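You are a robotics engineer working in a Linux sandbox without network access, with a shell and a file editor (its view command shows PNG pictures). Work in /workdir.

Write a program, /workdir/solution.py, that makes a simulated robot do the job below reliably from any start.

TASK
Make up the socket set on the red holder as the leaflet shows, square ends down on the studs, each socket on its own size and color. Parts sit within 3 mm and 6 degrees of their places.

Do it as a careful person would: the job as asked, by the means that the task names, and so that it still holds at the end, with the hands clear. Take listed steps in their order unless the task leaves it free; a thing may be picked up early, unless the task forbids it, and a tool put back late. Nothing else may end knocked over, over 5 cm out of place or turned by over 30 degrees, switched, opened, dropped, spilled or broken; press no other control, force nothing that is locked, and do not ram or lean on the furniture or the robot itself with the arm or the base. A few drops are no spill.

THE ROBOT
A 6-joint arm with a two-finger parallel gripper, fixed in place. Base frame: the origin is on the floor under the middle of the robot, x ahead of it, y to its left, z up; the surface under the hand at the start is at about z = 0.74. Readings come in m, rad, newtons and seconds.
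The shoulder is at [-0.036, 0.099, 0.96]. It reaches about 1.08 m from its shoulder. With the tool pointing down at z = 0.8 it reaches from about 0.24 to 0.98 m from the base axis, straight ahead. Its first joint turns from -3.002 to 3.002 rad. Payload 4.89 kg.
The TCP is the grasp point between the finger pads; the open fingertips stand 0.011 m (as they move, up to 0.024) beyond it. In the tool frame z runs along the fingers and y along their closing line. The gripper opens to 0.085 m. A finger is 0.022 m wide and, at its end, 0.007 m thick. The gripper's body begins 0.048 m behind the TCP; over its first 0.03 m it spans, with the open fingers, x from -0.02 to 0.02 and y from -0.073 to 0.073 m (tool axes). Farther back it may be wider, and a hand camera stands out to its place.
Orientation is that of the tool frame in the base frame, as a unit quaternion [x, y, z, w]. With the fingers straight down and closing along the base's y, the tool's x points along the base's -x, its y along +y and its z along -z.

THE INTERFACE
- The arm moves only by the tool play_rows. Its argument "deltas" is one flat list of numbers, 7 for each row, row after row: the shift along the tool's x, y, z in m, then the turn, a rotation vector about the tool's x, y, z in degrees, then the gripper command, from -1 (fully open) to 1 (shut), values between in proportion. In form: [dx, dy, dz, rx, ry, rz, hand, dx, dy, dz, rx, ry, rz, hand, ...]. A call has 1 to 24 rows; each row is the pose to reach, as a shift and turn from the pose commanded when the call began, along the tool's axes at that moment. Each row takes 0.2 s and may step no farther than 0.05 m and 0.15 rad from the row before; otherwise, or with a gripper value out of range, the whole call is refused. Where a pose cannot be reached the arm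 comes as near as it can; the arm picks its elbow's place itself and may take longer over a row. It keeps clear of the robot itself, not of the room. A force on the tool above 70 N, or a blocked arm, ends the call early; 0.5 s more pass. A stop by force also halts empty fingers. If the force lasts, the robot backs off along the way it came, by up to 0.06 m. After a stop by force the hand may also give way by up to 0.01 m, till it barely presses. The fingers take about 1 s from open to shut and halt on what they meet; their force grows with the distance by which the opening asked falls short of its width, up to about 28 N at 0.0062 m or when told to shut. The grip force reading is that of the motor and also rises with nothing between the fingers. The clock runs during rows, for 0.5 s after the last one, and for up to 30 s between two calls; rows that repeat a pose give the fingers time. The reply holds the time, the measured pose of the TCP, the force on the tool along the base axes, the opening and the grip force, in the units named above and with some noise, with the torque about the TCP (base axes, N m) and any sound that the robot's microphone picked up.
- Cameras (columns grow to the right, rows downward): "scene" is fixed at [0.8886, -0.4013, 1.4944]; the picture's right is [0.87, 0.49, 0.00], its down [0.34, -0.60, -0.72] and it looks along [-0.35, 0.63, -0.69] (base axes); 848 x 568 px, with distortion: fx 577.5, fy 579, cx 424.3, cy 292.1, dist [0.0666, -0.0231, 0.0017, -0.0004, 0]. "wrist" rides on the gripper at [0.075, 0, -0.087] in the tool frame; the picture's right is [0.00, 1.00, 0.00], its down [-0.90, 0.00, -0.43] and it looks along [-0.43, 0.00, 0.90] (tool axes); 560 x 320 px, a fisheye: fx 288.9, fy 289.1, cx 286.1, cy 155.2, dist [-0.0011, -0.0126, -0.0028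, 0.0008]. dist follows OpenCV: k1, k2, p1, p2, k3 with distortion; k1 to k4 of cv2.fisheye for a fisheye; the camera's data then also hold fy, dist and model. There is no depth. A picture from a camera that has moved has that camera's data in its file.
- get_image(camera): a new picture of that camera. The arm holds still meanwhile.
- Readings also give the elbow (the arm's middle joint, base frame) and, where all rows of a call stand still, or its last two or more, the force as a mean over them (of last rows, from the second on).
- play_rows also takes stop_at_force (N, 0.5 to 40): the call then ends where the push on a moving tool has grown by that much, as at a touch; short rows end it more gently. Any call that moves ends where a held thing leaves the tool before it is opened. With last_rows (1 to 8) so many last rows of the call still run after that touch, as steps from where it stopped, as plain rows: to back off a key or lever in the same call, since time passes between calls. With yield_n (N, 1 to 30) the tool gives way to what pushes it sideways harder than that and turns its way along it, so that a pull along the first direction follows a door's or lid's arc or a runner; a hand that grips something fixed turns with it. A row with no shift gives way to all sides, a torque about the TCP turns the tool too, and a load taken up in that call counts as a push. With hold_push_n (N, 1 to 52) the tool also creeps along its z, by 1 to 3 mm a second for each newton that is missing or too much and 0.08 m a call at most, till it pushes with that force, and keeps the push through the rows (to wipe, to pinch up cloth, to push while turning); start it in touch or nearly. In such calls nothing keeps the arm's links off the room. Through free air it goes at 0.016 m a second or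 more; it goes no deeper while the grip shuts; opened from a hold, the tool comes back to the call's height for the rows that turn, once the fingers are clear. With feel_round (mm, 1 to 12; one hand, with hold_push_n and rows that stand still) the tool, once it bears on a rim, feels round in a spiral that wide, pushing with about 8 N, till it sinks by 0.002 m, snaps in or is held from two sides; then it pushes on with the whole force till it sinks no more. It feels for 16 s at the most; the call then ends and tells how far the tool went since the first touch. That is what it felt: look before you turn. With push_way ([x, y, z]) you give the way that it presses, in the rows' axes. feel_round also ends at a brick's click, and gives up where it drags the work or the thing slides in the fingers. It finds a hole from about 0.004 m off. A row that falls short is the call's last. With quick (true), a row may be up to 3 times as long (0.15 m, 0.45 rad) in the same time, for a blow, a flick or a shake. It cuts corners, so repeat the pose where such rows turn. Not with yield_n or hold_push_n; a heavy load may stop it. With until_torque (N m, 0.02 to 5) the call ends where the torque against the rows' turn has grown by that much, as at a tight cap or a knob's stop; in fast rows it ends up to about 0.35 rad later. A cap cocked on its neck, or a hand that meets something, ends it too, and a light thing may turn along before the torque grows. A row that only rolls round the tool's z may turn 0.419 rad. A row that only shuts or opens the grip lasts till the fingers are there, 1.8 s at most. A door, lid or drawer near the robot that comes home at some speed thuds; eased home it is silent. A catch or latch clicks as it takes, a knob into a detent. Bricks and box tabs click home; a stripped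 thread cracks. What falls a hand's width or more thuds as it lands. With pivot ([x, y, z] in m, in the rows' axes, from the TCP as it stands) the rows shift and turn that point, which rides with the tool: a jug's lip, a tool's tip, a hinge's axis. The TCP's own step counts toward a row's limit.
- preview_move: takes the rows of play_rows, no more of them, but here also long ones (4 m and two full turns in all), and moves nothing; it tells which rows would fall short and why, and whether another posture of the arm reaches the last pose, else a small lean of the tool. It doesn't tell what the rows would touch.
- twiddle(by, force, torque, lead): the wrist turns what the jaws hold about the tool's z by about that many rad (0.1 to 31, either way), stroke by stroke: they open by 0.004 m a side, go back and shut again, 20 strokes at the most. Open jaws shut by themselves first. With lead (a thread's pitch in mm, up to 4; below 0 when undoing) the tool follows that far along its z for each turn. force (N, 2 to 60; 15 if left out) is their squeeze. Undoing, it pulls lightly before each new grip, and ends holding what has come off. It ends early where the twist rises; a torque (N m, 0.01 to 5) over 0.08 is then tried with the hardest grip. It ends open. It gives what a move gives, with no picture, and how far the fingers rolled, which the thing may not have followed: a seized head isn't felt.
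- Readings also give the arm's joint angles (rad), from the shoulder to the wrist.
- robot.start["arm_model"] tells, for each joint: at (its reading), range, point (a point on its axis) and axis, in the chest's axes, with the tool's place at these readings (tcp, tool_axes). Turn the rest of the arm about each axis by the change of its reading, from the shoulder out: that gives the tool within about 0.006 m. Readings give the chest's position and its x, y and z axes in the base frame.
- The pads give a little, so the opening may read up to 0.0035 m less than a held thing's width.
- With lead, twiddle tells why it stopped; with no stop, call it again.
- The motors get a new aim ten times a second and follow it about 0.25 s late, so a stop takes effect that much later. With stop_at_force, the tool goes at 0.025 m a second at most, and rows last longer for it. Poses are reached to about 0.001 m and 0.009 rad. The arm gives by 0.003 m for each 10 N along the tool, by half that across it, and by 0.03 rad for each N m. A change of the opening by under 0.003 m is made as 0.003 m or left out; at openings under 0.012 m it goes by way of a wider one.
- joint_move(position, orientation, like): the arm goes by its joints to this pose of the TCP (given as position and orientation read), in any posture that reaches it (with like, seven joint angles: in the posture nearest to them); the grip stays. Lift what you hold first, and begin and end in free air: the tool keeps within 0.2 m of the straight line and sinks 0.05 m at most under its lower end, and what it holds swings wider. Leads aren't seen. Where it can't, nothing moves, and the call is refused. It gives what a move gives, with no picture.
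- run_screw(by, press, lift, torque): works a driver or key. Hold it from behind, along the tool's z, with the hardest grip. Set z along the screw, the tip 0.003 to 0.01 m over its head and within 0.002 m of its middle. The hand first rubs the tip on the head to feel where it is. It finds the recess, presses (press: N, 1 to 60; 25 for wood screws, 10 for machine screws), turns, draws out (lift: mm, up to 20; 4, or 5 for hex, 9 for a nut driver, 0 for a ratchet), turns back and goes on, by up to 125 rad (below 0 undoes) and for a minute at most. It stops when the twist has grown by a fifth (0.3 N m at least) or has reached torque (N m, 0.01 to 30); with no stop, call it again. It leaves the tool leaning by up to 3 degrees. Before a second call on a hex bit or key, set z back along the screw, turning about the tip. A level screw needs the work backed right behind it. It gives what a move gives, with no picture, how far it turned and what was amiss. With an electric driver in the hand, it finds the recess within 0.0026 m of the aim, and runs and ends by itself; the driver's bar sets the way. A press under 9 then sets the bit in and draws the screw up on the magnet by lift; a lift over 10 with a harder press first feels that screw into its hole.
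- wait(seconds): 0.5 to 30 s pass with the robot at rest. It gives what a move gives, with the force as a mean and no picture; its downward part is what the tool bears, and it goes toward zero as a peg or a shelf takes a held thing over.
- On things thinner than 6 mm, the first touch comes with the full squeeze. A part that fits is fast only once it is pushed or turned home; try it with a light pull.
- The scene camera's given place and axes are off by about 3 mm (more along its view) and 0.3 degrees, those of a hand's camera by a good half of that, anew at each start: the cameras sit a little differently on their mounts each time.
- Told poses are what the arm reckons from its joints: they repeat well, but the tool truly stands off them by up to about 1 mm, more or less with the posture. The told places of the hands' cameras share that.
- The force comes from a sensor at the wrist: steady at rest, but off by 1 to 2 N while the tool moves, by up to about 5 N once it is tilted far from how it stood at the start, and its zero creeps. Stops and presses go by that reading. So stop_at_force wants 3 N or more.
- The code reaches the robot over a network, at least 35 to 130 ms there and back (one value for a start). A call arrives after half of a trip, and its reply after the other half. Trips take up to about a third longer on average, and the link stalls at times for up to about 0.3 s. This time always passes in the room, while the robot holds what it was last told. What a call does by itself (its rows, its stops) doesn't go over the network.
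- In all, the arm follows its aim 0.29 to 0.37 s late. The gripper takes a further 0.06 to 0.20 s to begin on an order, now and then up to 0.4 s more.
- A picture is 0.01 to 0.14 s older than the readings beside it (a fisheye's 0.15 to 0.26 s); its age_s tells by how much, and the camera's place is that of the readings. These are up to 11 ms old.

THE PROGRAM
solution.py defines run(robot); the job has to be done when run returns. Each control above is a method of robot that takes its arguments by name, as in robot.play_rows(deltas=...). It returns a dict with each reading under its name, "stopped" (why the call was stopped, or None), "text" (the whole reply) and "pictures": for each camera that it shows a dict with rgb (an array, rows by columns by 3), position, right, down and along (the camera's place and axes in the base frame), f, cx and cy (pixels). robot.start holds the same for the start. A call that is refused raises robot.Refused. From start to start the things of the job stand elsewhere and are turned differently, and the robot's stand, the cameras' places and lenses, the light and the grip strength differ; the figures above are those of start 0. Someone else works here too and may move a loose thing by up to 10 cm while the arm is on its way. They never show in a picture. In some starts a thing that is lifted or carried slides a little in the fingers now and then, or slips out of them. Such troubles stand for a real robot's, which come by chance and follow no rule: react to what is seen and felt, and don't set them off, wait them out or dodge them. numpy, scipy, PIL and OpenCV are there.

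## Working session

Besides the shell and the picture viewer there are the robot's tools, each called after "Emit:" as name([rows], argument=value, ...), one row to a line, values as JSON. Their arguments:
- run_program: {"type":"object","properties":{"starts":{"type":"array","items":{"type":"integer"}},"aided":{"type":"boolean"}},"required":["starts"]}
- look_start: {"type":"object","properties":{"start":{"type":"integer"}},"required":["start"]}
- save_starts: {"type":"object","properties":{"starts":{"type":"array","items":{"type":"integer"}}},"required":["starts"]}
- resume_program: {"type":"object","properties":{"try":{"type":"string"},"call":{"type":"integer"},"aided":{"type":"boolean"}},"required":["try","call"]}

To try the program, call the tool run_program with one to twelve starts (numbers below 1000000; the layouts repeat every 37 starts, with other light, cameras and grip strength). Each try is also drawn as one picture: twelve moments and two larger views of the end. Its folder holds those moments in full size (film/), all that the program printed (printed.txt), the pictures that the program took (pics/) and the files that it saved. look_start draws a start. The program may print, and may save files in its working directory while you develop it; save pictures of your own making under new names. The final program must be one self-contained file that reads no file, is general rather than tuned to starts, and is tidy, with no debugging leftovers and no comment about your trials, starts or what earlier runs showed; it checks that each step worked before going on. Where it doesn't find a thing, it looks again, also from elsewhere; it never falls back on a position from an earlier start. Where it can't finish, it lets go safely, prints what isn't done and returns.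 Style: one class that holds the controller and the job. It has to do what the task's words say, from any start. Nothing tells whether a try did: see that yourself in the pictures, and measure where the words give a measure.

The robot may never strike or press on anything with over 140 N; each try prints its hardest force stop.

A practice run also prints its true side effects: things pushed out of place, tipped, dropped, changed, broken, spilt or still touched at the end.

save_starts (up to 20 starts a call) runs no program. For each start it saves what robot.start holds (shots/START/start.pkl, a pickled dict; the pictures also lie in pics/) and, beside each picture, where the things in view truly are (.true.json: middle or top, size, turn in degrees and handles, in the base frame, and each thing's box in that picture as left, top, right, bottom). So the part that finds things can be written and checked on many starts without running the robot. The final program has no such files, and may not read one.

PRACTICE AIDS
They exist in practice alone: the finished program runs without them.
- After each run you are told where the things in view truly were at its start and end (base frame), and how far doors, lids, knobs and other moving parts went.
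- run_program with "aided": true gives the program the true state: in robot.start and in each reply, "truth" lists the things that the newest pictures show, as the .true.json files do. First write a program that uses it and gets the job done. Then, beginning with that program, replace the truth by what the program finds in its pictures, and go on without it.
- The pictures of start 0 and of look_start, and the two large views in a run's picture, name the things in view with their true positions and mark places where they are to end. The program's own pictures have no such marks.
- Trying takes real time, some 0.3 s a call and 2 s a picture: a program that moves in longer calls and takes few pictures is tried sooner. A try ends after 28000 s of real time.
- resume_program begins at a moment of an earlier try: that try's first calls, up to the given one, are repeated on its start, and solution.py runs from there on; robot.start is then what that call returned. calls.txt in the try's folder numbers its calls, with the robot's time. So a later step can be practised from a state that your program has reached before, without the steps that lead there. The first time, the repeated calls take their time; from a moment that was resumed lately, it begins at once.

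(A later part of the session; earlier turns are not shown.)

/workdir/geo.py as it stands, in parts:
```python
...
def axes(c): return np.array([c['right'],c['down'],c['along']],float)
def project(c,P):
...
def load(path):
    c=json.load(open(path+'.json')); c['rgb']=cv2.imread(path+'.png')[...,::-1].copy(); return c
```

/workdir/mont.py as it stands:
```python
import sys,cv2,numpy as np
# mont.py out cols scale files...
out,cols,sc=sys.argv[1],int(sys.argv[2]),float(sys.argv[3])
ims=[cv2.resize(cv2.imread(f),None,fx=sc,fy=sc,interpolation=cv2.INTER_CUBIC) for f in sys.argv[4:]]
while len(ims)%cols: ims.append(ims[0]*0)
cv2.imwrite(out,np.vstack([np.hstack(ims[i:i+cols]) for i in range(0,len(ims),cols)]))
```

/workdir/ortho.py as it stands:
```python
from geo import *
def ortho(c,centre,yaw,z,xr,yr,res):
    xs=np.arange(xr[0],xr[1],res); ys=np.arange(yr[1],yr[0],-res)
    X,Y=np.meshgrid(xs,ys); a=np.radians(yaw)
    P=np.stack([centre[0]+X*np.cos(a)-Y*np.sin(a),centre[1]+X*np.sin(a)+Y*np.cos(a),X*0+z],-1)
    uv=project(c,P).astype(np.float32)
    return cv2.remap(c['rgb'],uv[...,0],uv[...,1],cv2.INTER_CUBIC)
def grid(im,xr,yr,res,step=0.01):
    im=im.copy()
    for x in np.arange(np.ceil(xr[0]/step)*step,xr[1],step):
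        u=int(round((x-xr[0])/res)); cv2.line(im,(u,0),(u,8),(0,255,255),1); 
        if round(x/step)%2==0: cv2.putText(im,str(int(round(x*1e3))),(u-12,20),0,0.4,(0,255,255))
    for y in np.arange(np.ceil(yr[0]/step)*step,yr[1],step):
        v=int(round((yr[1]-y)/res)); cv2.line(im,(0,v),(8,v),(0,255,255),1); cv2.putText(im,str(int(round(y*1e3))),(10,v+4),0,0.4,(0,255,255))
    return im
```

View /workdir/v/a.png

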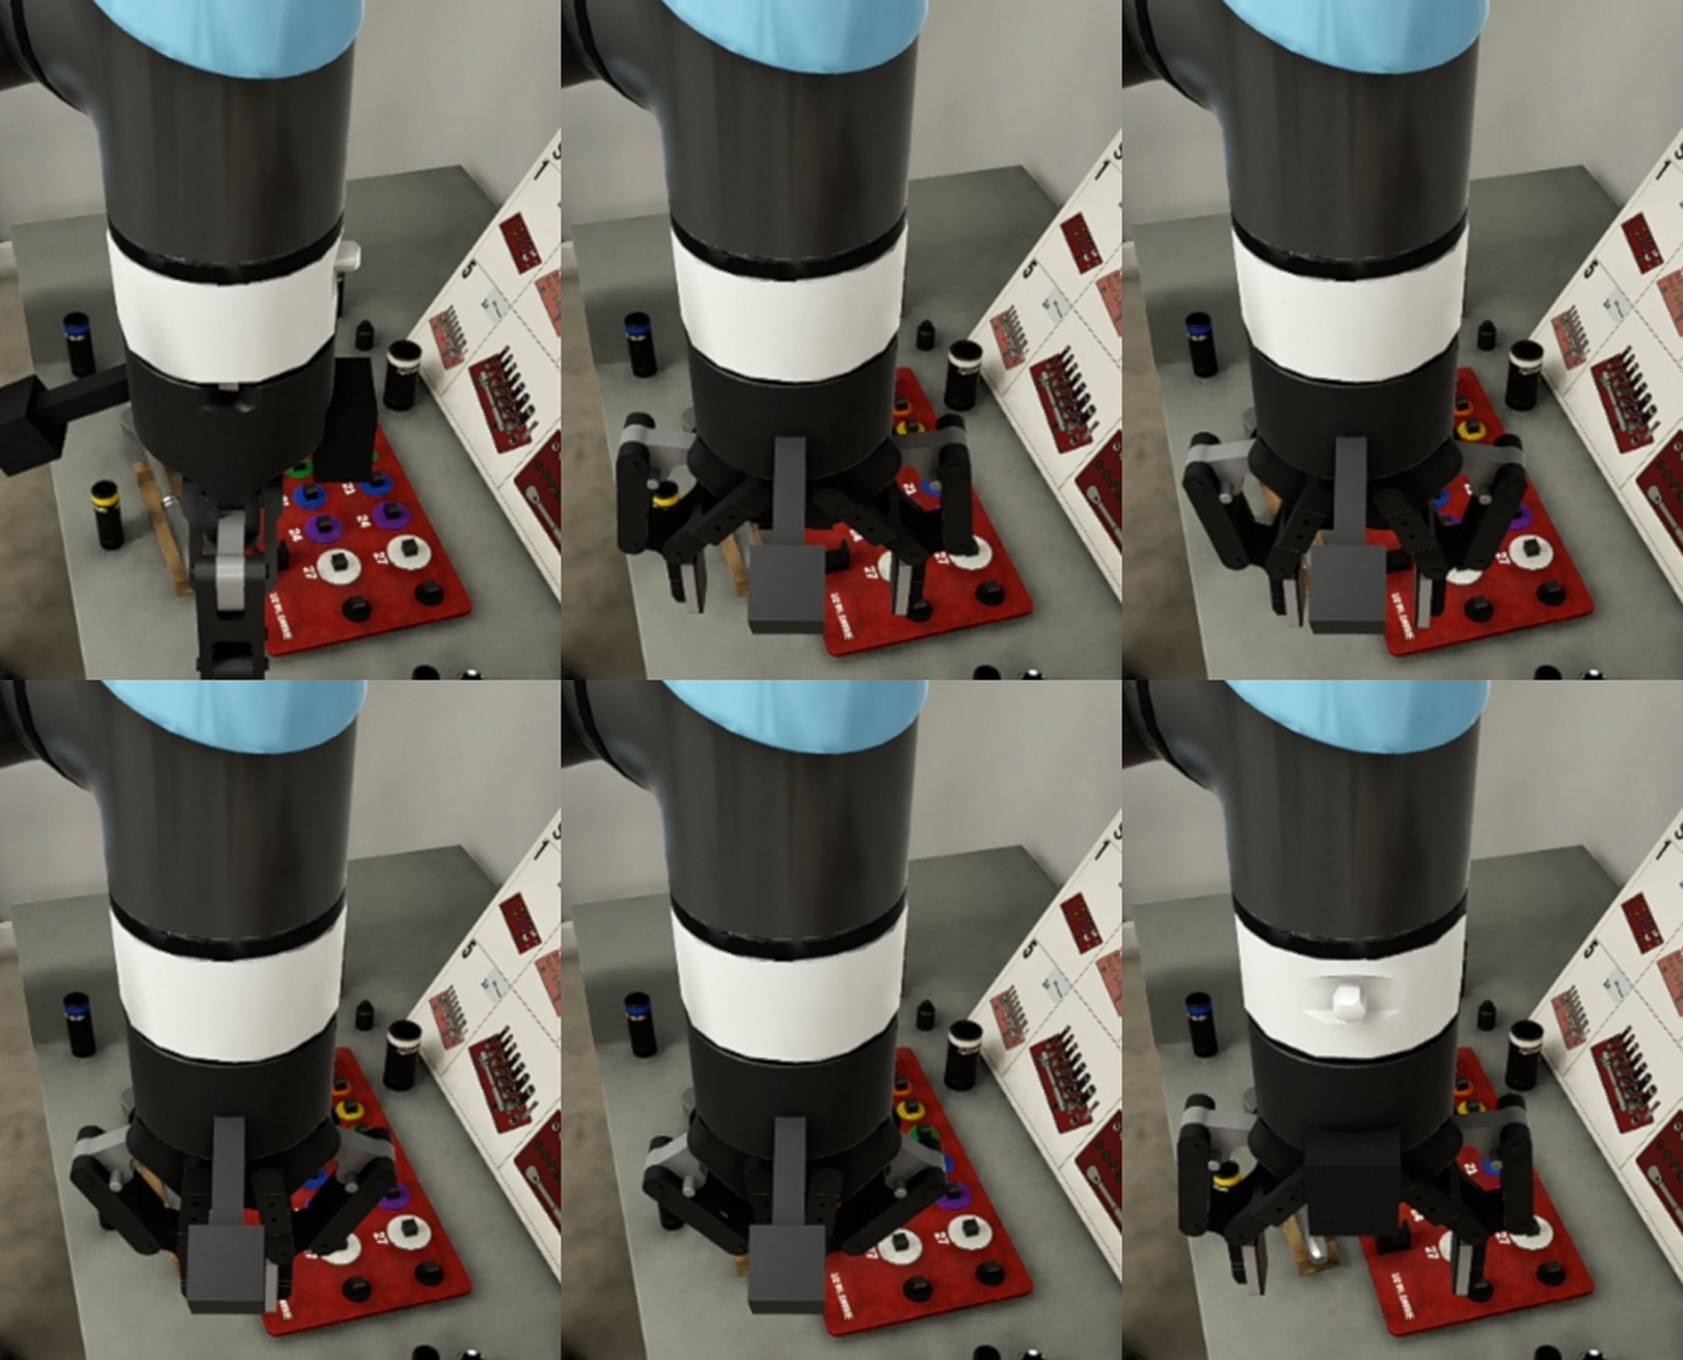

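View /workdir/v/b.png

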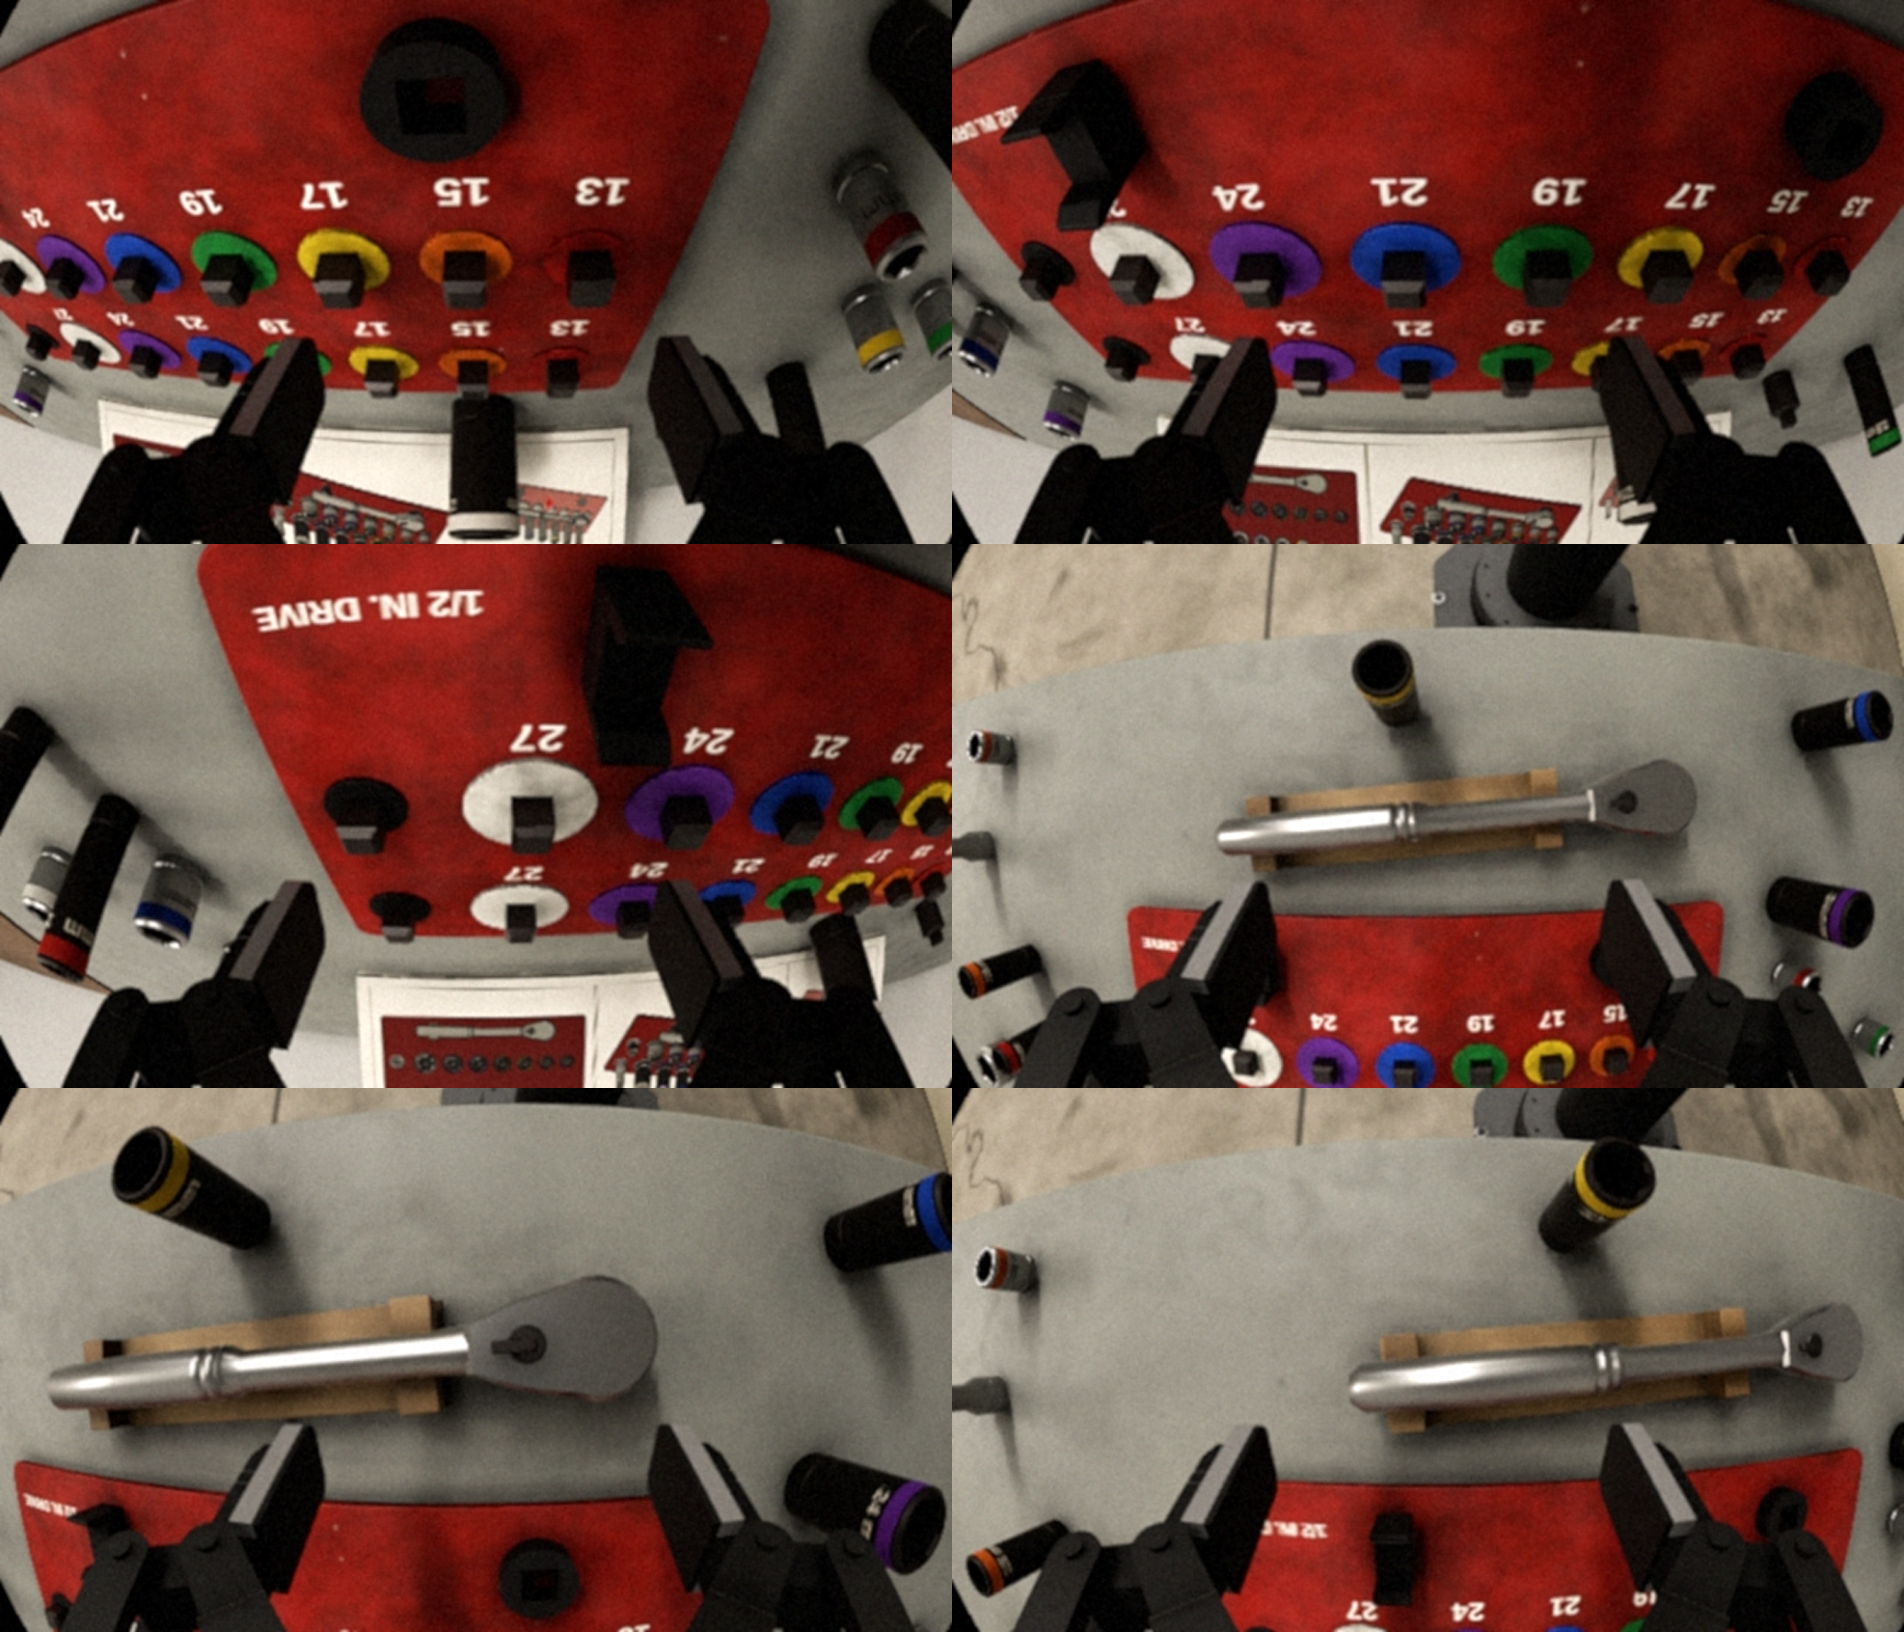

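```bash
cd /workdir/runs/006_start0; python3 -c "
import cv2,numpy as np,os
rows=[]
for n in ('bar','od','os','bd','gs','ad'):
    rows.append(np.hstack([cv2.imread(f'{n}{k}.png')[110:270,226:346] if os.path.exists(f'{n}{k}.png') else np.zeros((160,120,3),np.uint8) for k in range(6)]))
a=np.vstack([np.hstack(rows[0:2]),np.hstack(rows[2:4]),np.hstack(rows[4:6])])
a=np.vstack(rows)
a=(255*(a/255.)**0.65).astype(np.uint8)
cv2.imwrite('../../v/a.png',cv2.resize(a,None,fx=2,fy=2,interpolation=cv2.INTER_CUBIC))"
python3 ../../mont.py ../../v/b.png 2 1.5 r4.png r5.png r6.png hb.png hc.png; grep -o '"name": "[a-z ]*"' r*.json | sort | uniq | grep -v banded; python3 -c "
import json
for n in ('bar1','r4','r5','r6'):
  print([t for t in json.load(open(n+'.json'))['truth'] if 'socket' not in t['name']])"; grep -h -o "{[^{]*atchet[^}]*}" ../005_start0/r*.json
```

```text
r4.json:"name": "socket holder"
r4.json:"name": "square drive adapter"
r5.json:"name": "socket holder"
r5.json:"name": "square drive adapter"
r6.json:"name": "socket holder"
r6.json:"name": "square drive adapter"
[{'name': 'square drive adapter', 'centre': [0.525, 0.504, 0.759], 'size': [0.023, 0.023, 0.038], 'yaw': 154.0, 'tilt': 0, 'foot_top_z': [0.74, 0.778]}]
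[{'name': 'square drive adapter', 'centre': [0.525, 0.504, 0.759], 'size': [0.023, 0.023, 0.038], 'yaw': 154.0, 'tilt': 0, 'foot_top_z': [0.74, 0.778]}]
[{'name': 'square drive adapter', 'centre': [0.525, 0.504, 0.759], 'size': [0.023, 0.023, 0.038], 'yaw': 154.0, 'tilt': 0, 'foot_top_z': [0.74, 0.778]}]
[{'name': 'square drive adapter', 'centre': [0.525, 0.504, 0.759], 'size': [0.023, 0.023, 0.038], 'yaw': 154.0, 'tilt': 0, 'foot_top_z': [0.74, 0.778]}]
{"name": "half inch ratchet", "centre": [0.463, 0.157, 0.762], "size": [0.249, 0.04, 0.035], "yaw": -41.0, "tilt": 180, "foot_top_z": [0.744, 0.779]}
```

View /workdir/v/a.png

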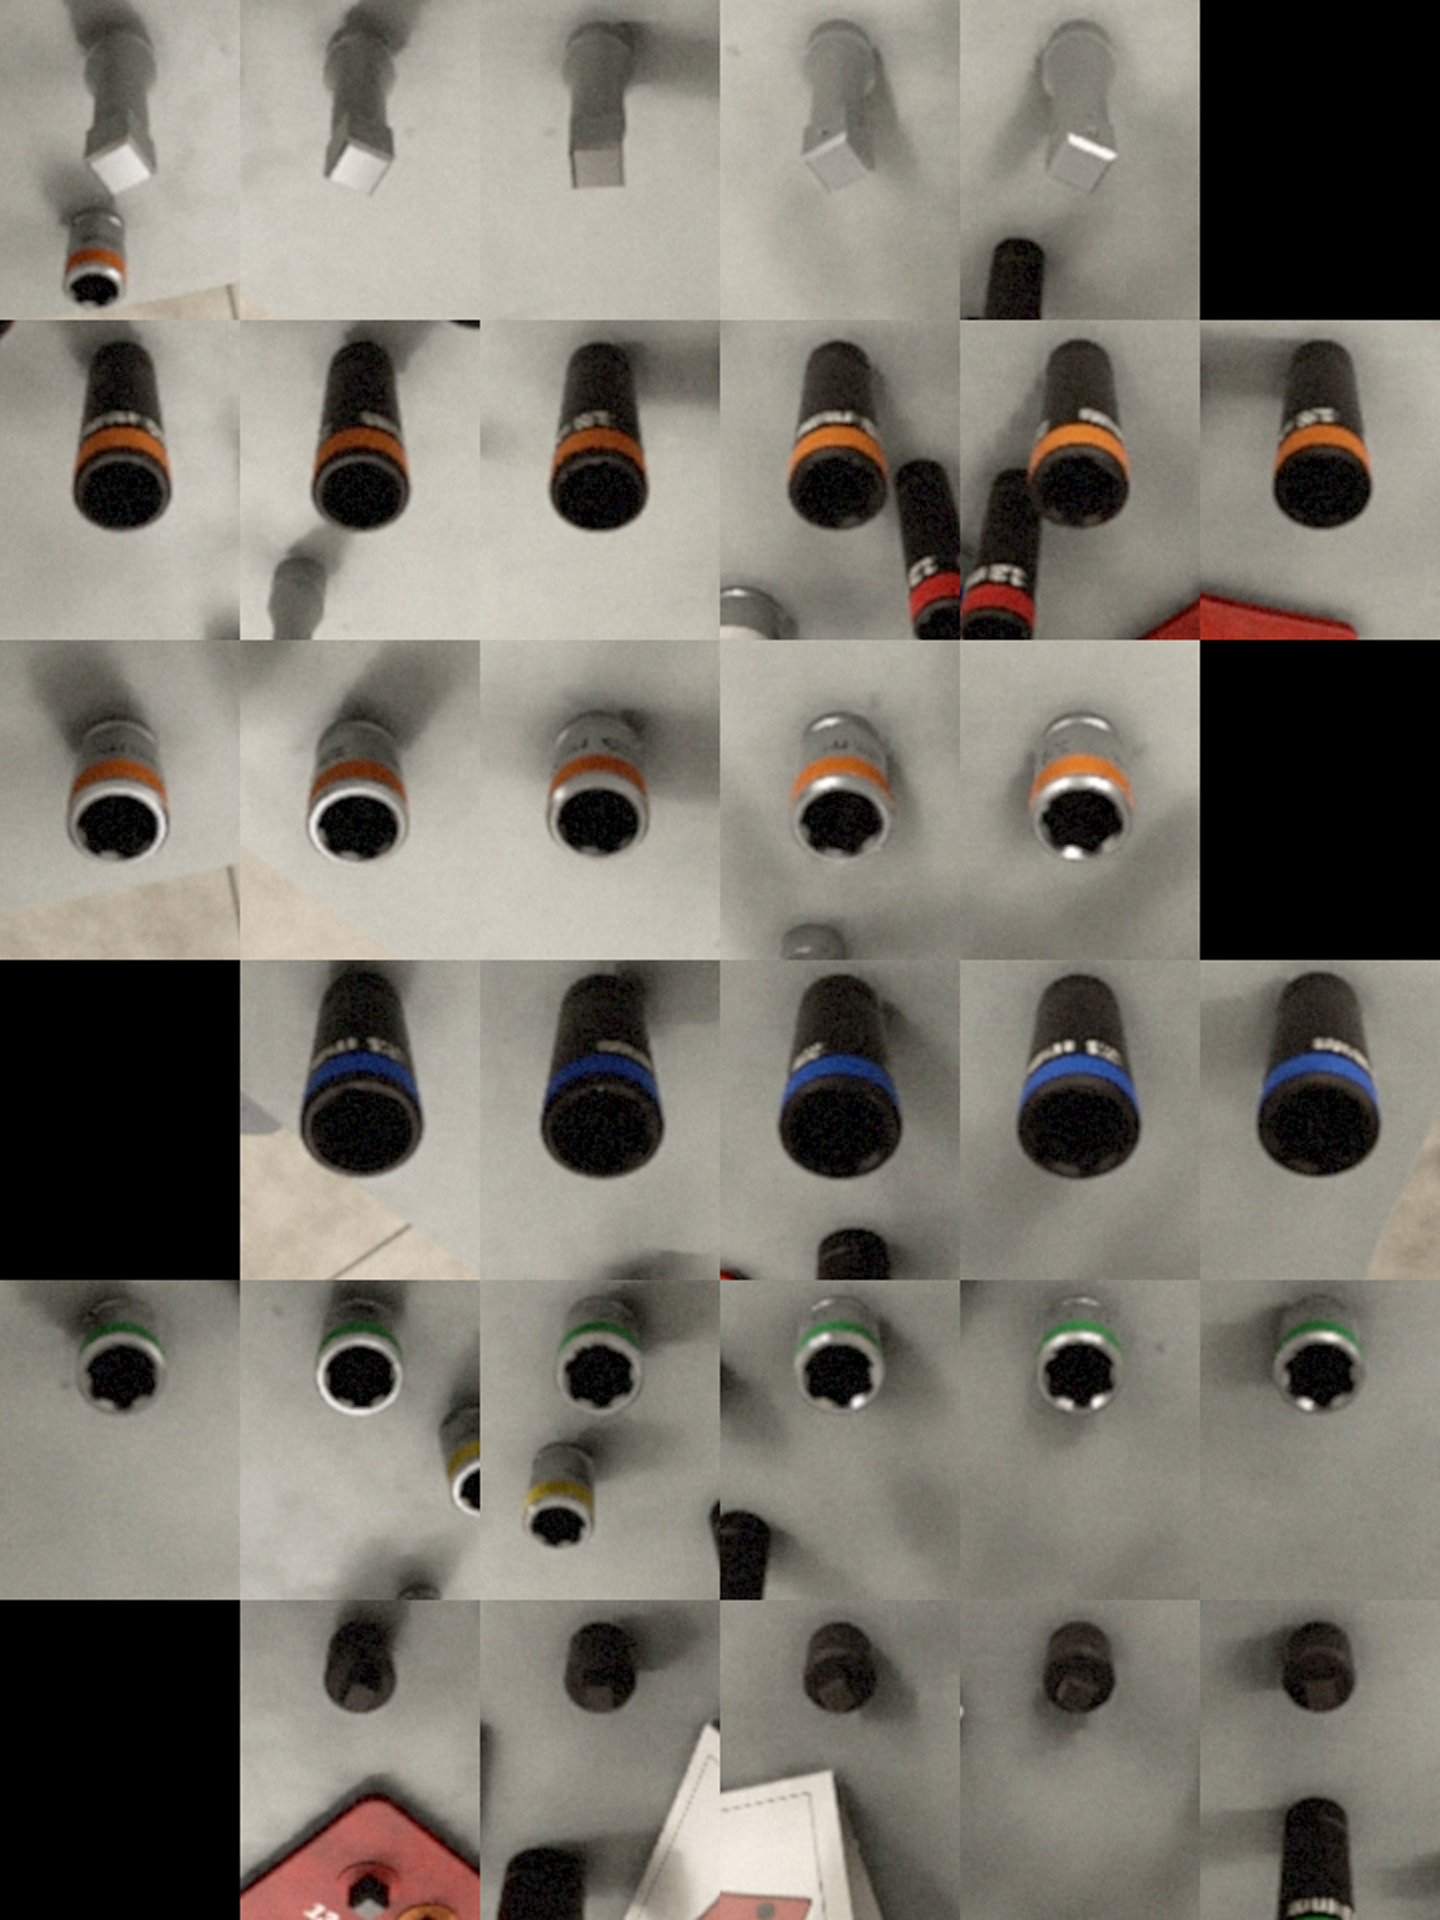

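View /workdir/v/b.png

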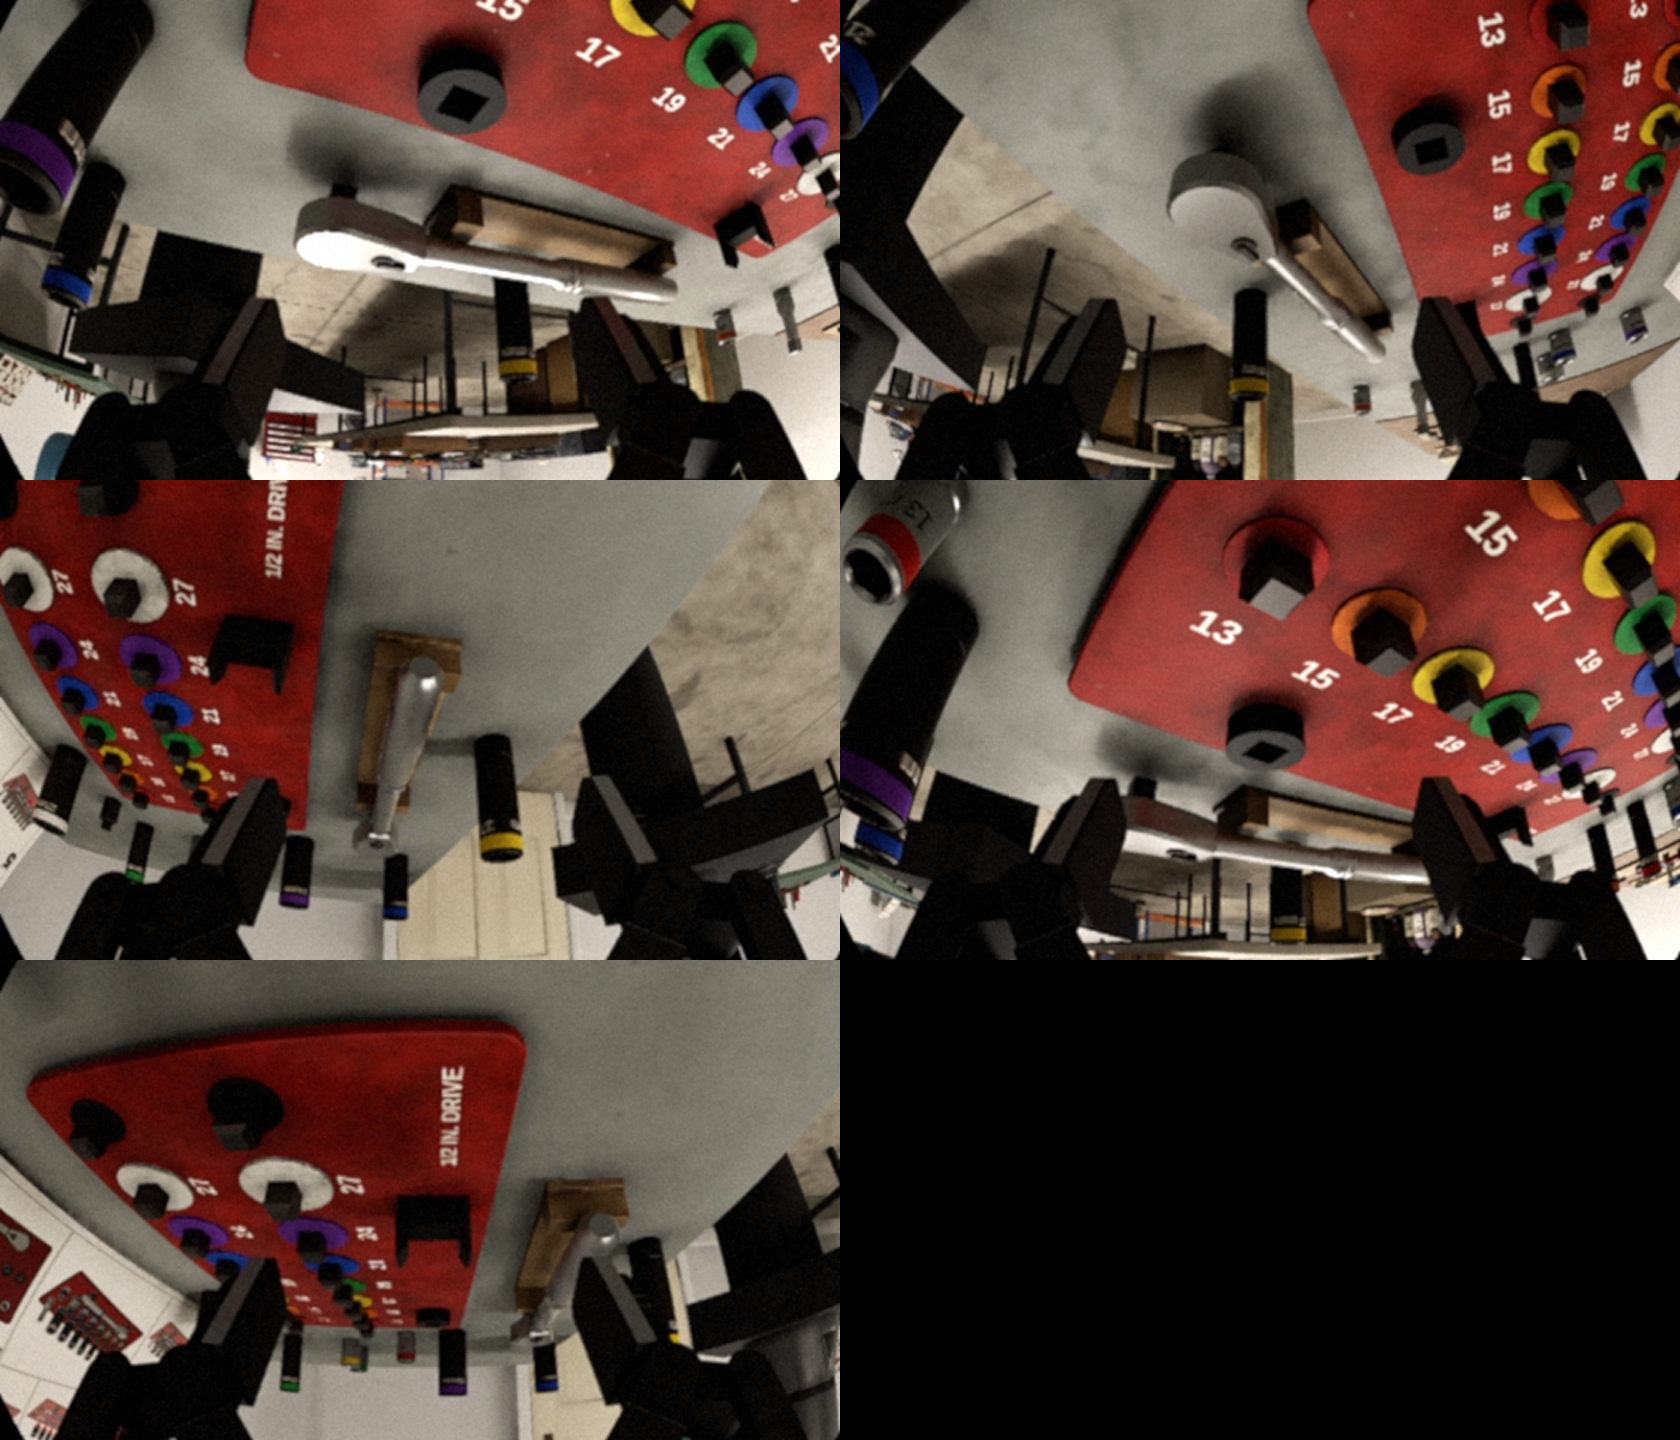

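```bash
cd /workdir; cat > ba.py <<'E'
from ortho import *
from scipy.optimize import least_squares
import glob,pickle
cams=[load(f[:-4]) for f in sorted(glob.glob('runs/005_start0/h[0-9]*.png'))+sorted(glob.glob('runs/005_start0/hs*.png'))+sorted(glob.glob('runs/004_start0/holder*.png'))]
XS=np.array([-155,-116.5,-76,-34,10,57,108,160])*1e-3
N=np.array([[x,y] for y in (0.035,-0.038) for x in XS[:7]])
def corr(c,d):
    c=dict(c); A=axes(c); c['position']=np.array(c['position'])+d[:3]@A
    A=Rot.from_rotvec(d[3:6]).as_matrix().T@A; c['right'],c['down'],c['along']=A; return c
def W(h,P):
    a=h[3]; P=np.asarray(P); return np.stack([h[0]+P[...,0]*np.cos(a)-P[...,1]*np.sin(a),h[1]+P[...,0]*np.sin(a)+P[...,1]*np.cos(a),h[2]+(P[...,2] if P.shape[-1]==3 else 0*P[...,0])],-1)
def numerals(c,h,N):
    out=[]
    gx,gy=np.meshgrid(np.arange(-48,49)*0.00025,np.arange(-34,35)*0.00025)
    for i,n in enumerate(N):
        q=n.copy()
        for it in range(3):
            uv=project(c,W(h,np.stack([q[0]+gx,q[1]+gy],-1))).astype(np.float32)
            p=cv2.remap(c['rgb'],uv[...,0],uv[...,1],cv2.INTER_CUBIC).astype(float)
            g=p[...,1]; lo,hi=np.percentile(g,[30,95])
            w=np.clip((g-lo)/(hi-lo+1e-6)-0.2,0,1)
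            q=q+[(w*gx).sum()/(w.sum()+1e-9),(w*gy).sum()/(w.sum()+1e-9)]
        b=np.concatenate([p[0],p[-1],p[:,0],p[:,-1]]); red=(b[:,0]>1.8*b[:,1]+10).mean()
        if red>0.96 and hi-lo>40 and np.linalg.norm(q-n)<0.005: out.append((i,project(c,W(h,q))))
    return out
if __name__=='__main__':
    h=np.array([0.5885,0.249,0.745,np.radians(-45.5)]); d=np.zeros(6); V=np.zeros((len(cams),6))
    for it in range(3):
        obs=[numerals(corr(corr(c,d),v),h,N) for c,v in zip(cams,V)]
        print([len(o) for o in obs])
        def f(x):
            d=x[:6]; hh=np.r_[h[:2],x[6],h[3]]; n=x[7:35].reshape(14,2); V=x[35:].reshape(-1,6); r=[]
            for c,o,v in zip(cams,obs,V):
                if o: r.append((project(corr(corr(c,d),v),W(hh,n[[i for i,_ in o]]))-[u for _,u in o]).ravel()/0.12)
            return np.concatenate(r+[(V/([0.0003]*3+[0.0007]*3)).ravel()])
        s=least_squares(f,np.r_[d,h[2],N.ravel(),V.ravel()],loss='soft_l1',x_scale=1e-3); x=s.x
        d=x[:6]; h[2]=x[6]; N=x[7:35].reshape(14,2); V=x[35:].reshape(-1,6)
        print('rms px',np.sqrt(np.mean(s.fun[:-V.size]**2))*0.12,'d mm',d[:3]*1e3,np.degrees(d[3:]),'z',h[2])
    print(np.round(N*1e3,2)); print(np.round(V*([1e3]*3+[57.3]*3),2))
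    pickle.dump((h,d,N,V),open('ba.pkl','wb'))
E
time python3 ba.py
```

```text
[5, 1, 0, 12, 11, 0, 11, 12, 2, 5, 10, 10, 9, 12, 10, 0, 0, 0, 12, 7, 11, 1]
rms px 0.09335180654516467 d mm [0.44767693 0.49951731 1.15666589] [0.10134146 0.01794111 0.15600925] z 0.7526463491659194
[11, 12, 10, 12, 11, 8, 11, 12, 12, 4, 10, 11, 11, 12, 10, 12, 12, 7, 12, 11, 11, 10]
rms px 0.10063767762344793 d mm [0.49241951 0.20574114 1.51040993] [0.0769711  0.02101326 0.12869876] z 0.7519888581582391
[11, 12, 10, 12, 11, 8, 11, 12, 12, 4, 10, 11, 11, 12, 10, 12, 12, 7, 12, 11, 11, 10]
rms px 0.10073981650553639 d mm [0.49355395 0.2060651  1.50930539] [0.07700203 0.02079163 0.12872728] z 0.7519896753058191
[[-151.3    33.51]
 [-113.65   33.54]
 [ -75.03   33.98]
 [ -33.34   33.46]
 [   8.83   33.12]
 [  55.66   33.24]
 [ 373.5  1313.67]
 [-151.51  -38.43]
 [-113.85  -38.29]
 [ -75.24  -37.95]
 [ -33.46  -38.44]
 [   8.73  -38.72]
 [  55.51  -38.67]
 [ 639.28 1344.83]]
[[-0.23  0.08  0.67  0.   -0.01  0.05]
 [-0.01  0.02 -0.2   0.05 -0.01 -0.  ]
 [ 0.01 -0.21  0.16  0.02 -0.    0.  ]
 [-0.19 -0.2   0.02  0.03 -0.02  0.04]
 [ 0.    0.1   0.17 -0.    0.01 -0.03]
 [ 0.13 -0.19  0.28  0.03  0.02 -0.01]
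 [-0.13  0.09  0.05  0.01 -0.01 -0.02]
 [ 0.32 -0.17  0.03  0.03  0.02  0.05]
 [-0.13 -0.14 -0.41 -0.01  0.02 -0.06]
 [ 0.   -0.2   0.24  0.01  0.   -0.01]
 [ 0.94  0.46  0.08 -0.05  0.04 -0.03]
 [ 0.16  0.04 -0.27 -0.   -0.01 -0.03]
 [ 0.05  0.09  0.03 -0.02 -0.    0.02]
 [-0.17  0.12  0.17 -0.01 -0.02  0.  ]
 [-0.14 -0.08  0.27  0.01 -0.   -0.  ]
 [ 0.04  0.24 -0.33 -0.04  0.02 -0.03]
 [ 0.05  0.14 -0.07 -0.05 -0.03  0.01]
 [ 0.17  0.3  -0.25 -0.02  0.01  0.  ]
 [ 0.17 -0.13  0.13  0.02  0.    0.04]
 [ 0.18  0.08 -0.41  0.   -0.05 -0.03]
 [-0.35 -0.12 -0.45 -0.01 -0.    0.01]
 [-0.52 -0.14 -0.04 -0.01  0.    0.03]]
real	0m13.254s
user	0m15.810s
sys	0m0.199s
```

```bash
cd /workdir; sed -i 's/np.arange(-34,35)/np.arange(-28,29)/; s/0.5885,0.249,0.745/0.5885,0.249,0.752/; s/^XS=.*/XS=np.array([-151.5,-113.7,-75,-33.4,8.8,55.6,106,160])*1e-3/; s/(0.035,-0.038)/(0.0335,-0.0385)/; s/d=np.zeros(6);/d=np.array([.0005,.0002,.0015,0,0,0]);/' ba.py; python3 ba.py | head -20
cat > ba2.py <<'E'
from ba import *
from scipy.ndimage import map_coordinates, gaussian_filter1d
h,d,N,V=pickle.load(open('ba.pkl','rb'))
C=[corr(corr(c,d),v) for c,v in zip(cams,V)]
def edges(c,P,Nn,rng=0.002):
    t=np.linspace(-rng,rng,41); uv=project(c,W(h,P[:,None]+Nn[:,None]*t[None,:,None]))
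    pr=np.stack([map_coordinates(c['rgb'][...,k].astype(float),[uv[...,1],uv[...,0]],order=3,cval=np.nan if 0 else 0) for k in range(3)],-1)
    g=np.linalg.norm(gaussian_filter1d(pr,2,axis=1,order=1),axis=-1); k=g.argmax(1)
    ok=(k>3)&(k<37)&(uv[...,0].min(1)>2)&(uv[...,0].max(1)<557)&(uv[...,1].min(1)>2)&(uv[...,1].max(1)<317)
    return t[k],ok,pr
if __name__=='__main__':
    R=[14,14.5,15.5,16.5,17.5,19.5,21.5,14]
    for y in (0.0645,-0.0075):
      for x,r in zip(XS,R):
        p=np.array([x,y,0.001,r*1e-3]); a=np.linspace(0,2*np.pi,48,endpoint=False); n=np.c_[np.cos(a),np.sin(a),0*a]
        for it in range(2):
            A=[];b=[]
            for c in C:
                P=p[:3]+n*p[3]; t,ok,pr=edges(c,P,n)
                cp=np.array(c['position'])-h[:3]; cp=Rot.from_euler('z',-h[3]).apply(cp); v=(P-cp); s=(v*n).sum(1)/-v[:,2]
                ok&=(s>-0.05)&(pr[:,-1,0]>2*pr[:,-1,1])&(pr[:,-1,0]>60)&(np.linalg.norm(pr[:,0]-pr[:,-1],axis=1)>35)
                if x<0.15: ok&=pr[:,0].max(1)>70
                A.append(np.c_[n[:,0],n[:,1],s,np.ones(48)][ok]); b.append(t[ok])
            A=np.vstack(A);b=np.concatenate(b)
            if len(b)<30: break
            s=least_squares(lambda q:(A@q-b)/1e-4,np.zeros(4),loss='cauchy',x_scale=1e-4); p=p+s.x
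        print(np.round(p*1e3,2),len(b),np.median(abs(s.fun))*0.1)
    for ax,sg,val in ((0,1,.185),(0,-1,.185),(1,1,.1),(1,-1,.1)):
        A=[];b=[]
        for c in C:
            u=np.linspace(-1,1,40)*(0.085 if ax==0 else 0.17); P=np.zeros((40,3)); P[:,ax]=sg*val; P[:,1-ax]=u; n=0*P; n[:,ax]=sg
            t,ok,pr=edges(c,P,n,0.003); cp=Rot.from_euler('z',-h[3]).apply(np.array(c['position'])-h[:3]); v=P-cp; s=(v*n).sum(1)/-v[:,2]
            ok&=(s>0.05)&(pr[:,0,0]>2*pr[:,0,1])&(pr[:,-1,1]>50)
            A.append(np.c_[np.ones(40),u,s][ok]); b.append(t[ok])
        A=np.vstack(A);b=np.concatenate(b); s=least_squares(lambda q:(A@q-b)/1e-4,np.zeros(3),loss='cauchy',x_scale=1e-4); print(ax,sg,s.x*1e3,len(b))
E
time python3 ba2.py
```

```text
[11, 12, 10, 12, 11, 8, 11, 12, 12, 4, 10, 11, 11, 12, 10, 12, 12, 7, 12, 11, 12, 11]
rms px 0.10059110985026153 d mm [0.52447371 0.16479474 1.52629739] [0.07319644 0.01429941 0.13023524] z 0.7519293867277492
[11, 12, 10, 12, 11, 8, 11, 12, 12, 4, 10, 11, 11, 12, 10, 12, 12, 6, 12, 11, 12, 11]
rms px 0.09901627117302224 d mm [0.47328485 0.2176638  1.50490275] [0.07758776 0.02452095 0.12579207] z 0.7520120817500124
[11, 12, 10, 12, 11, 8, 11, 12, 12, 4, 10, 11, 11, 12, 10, 12, 12, 7, 12, 11, 12, 11]
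rms px 0.1006210194208943 d mm [0.52333284 0.1657182  1.52589182] [0.07323532 0.01450305 0.13039577] z 0.7519305752687022
[[-1.513100e+02  3.351000e+01]
 [-1.136500e+02  3.354000e+01]
 [-7.503000e+01  3.399000e+01]
 [-3.333000e+01  3.347000e+01]
 [ 8.830000e+00  3.311000e+01]
 [ 5.568000e+01  3.324000e+01]
 [-2.486900e+04 -3.653908e+04]
 [-1.515200e+02 -3.844000e+01]
 [-1.138600e+02 -3.830000e+01]
 [-7.525000e+01 -3.795000e+01]
 [-3.345000e+01 -3.844000e+01]
 [ 8.730000e+00 -3.873000e+01]
 [ 5.553000e+01 -3.868000e+01]
 [ 1.048800e+02 -3.828000e+01]]Traceback (most recent call last):
  File "/workdir/ba2.py", line 27, in <module>
    print(np.round(p*1e3,2),len(b),np.median(abs(s.fun))*0.1)
                                                 ^^^^^
AttributeError: 'numpy.ndarray' object has no attribute 'fun'

real	0m1.765s
user	0m1.819s
sys	0m0.123s
```

```bash
cd /workdir; cat > ba3.py <<'E'
from ba import *
h,d,N,V=pickle.load(open('ba.pkl','rb'))
C=[corr(corr(c,d),v) for c,v in zip(cams,V)]
xr,yr,res=(-.2,.2),(-.11,.11),0.00025
o=[]
for z in (0,0.015):
    S=np.array([ortho(c,h[:2],np.degrees(h[3]),h[2]+z,xr,yr,res) for c in C[:15]]).astype(np.float32); S[S.sum(-1)<8]=np.nan
    o.append(grid(np.nan_to_num(255*(np.nanmedian(S,0)/255)**0.7).astype(np.uint8),xr,yr,res))
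cv2.imwrite('v/a.png',np.vstack(o)[...,::-1])
E
python3 ba3.py 2>&1 | tail -1
```

```text
(no output)
```

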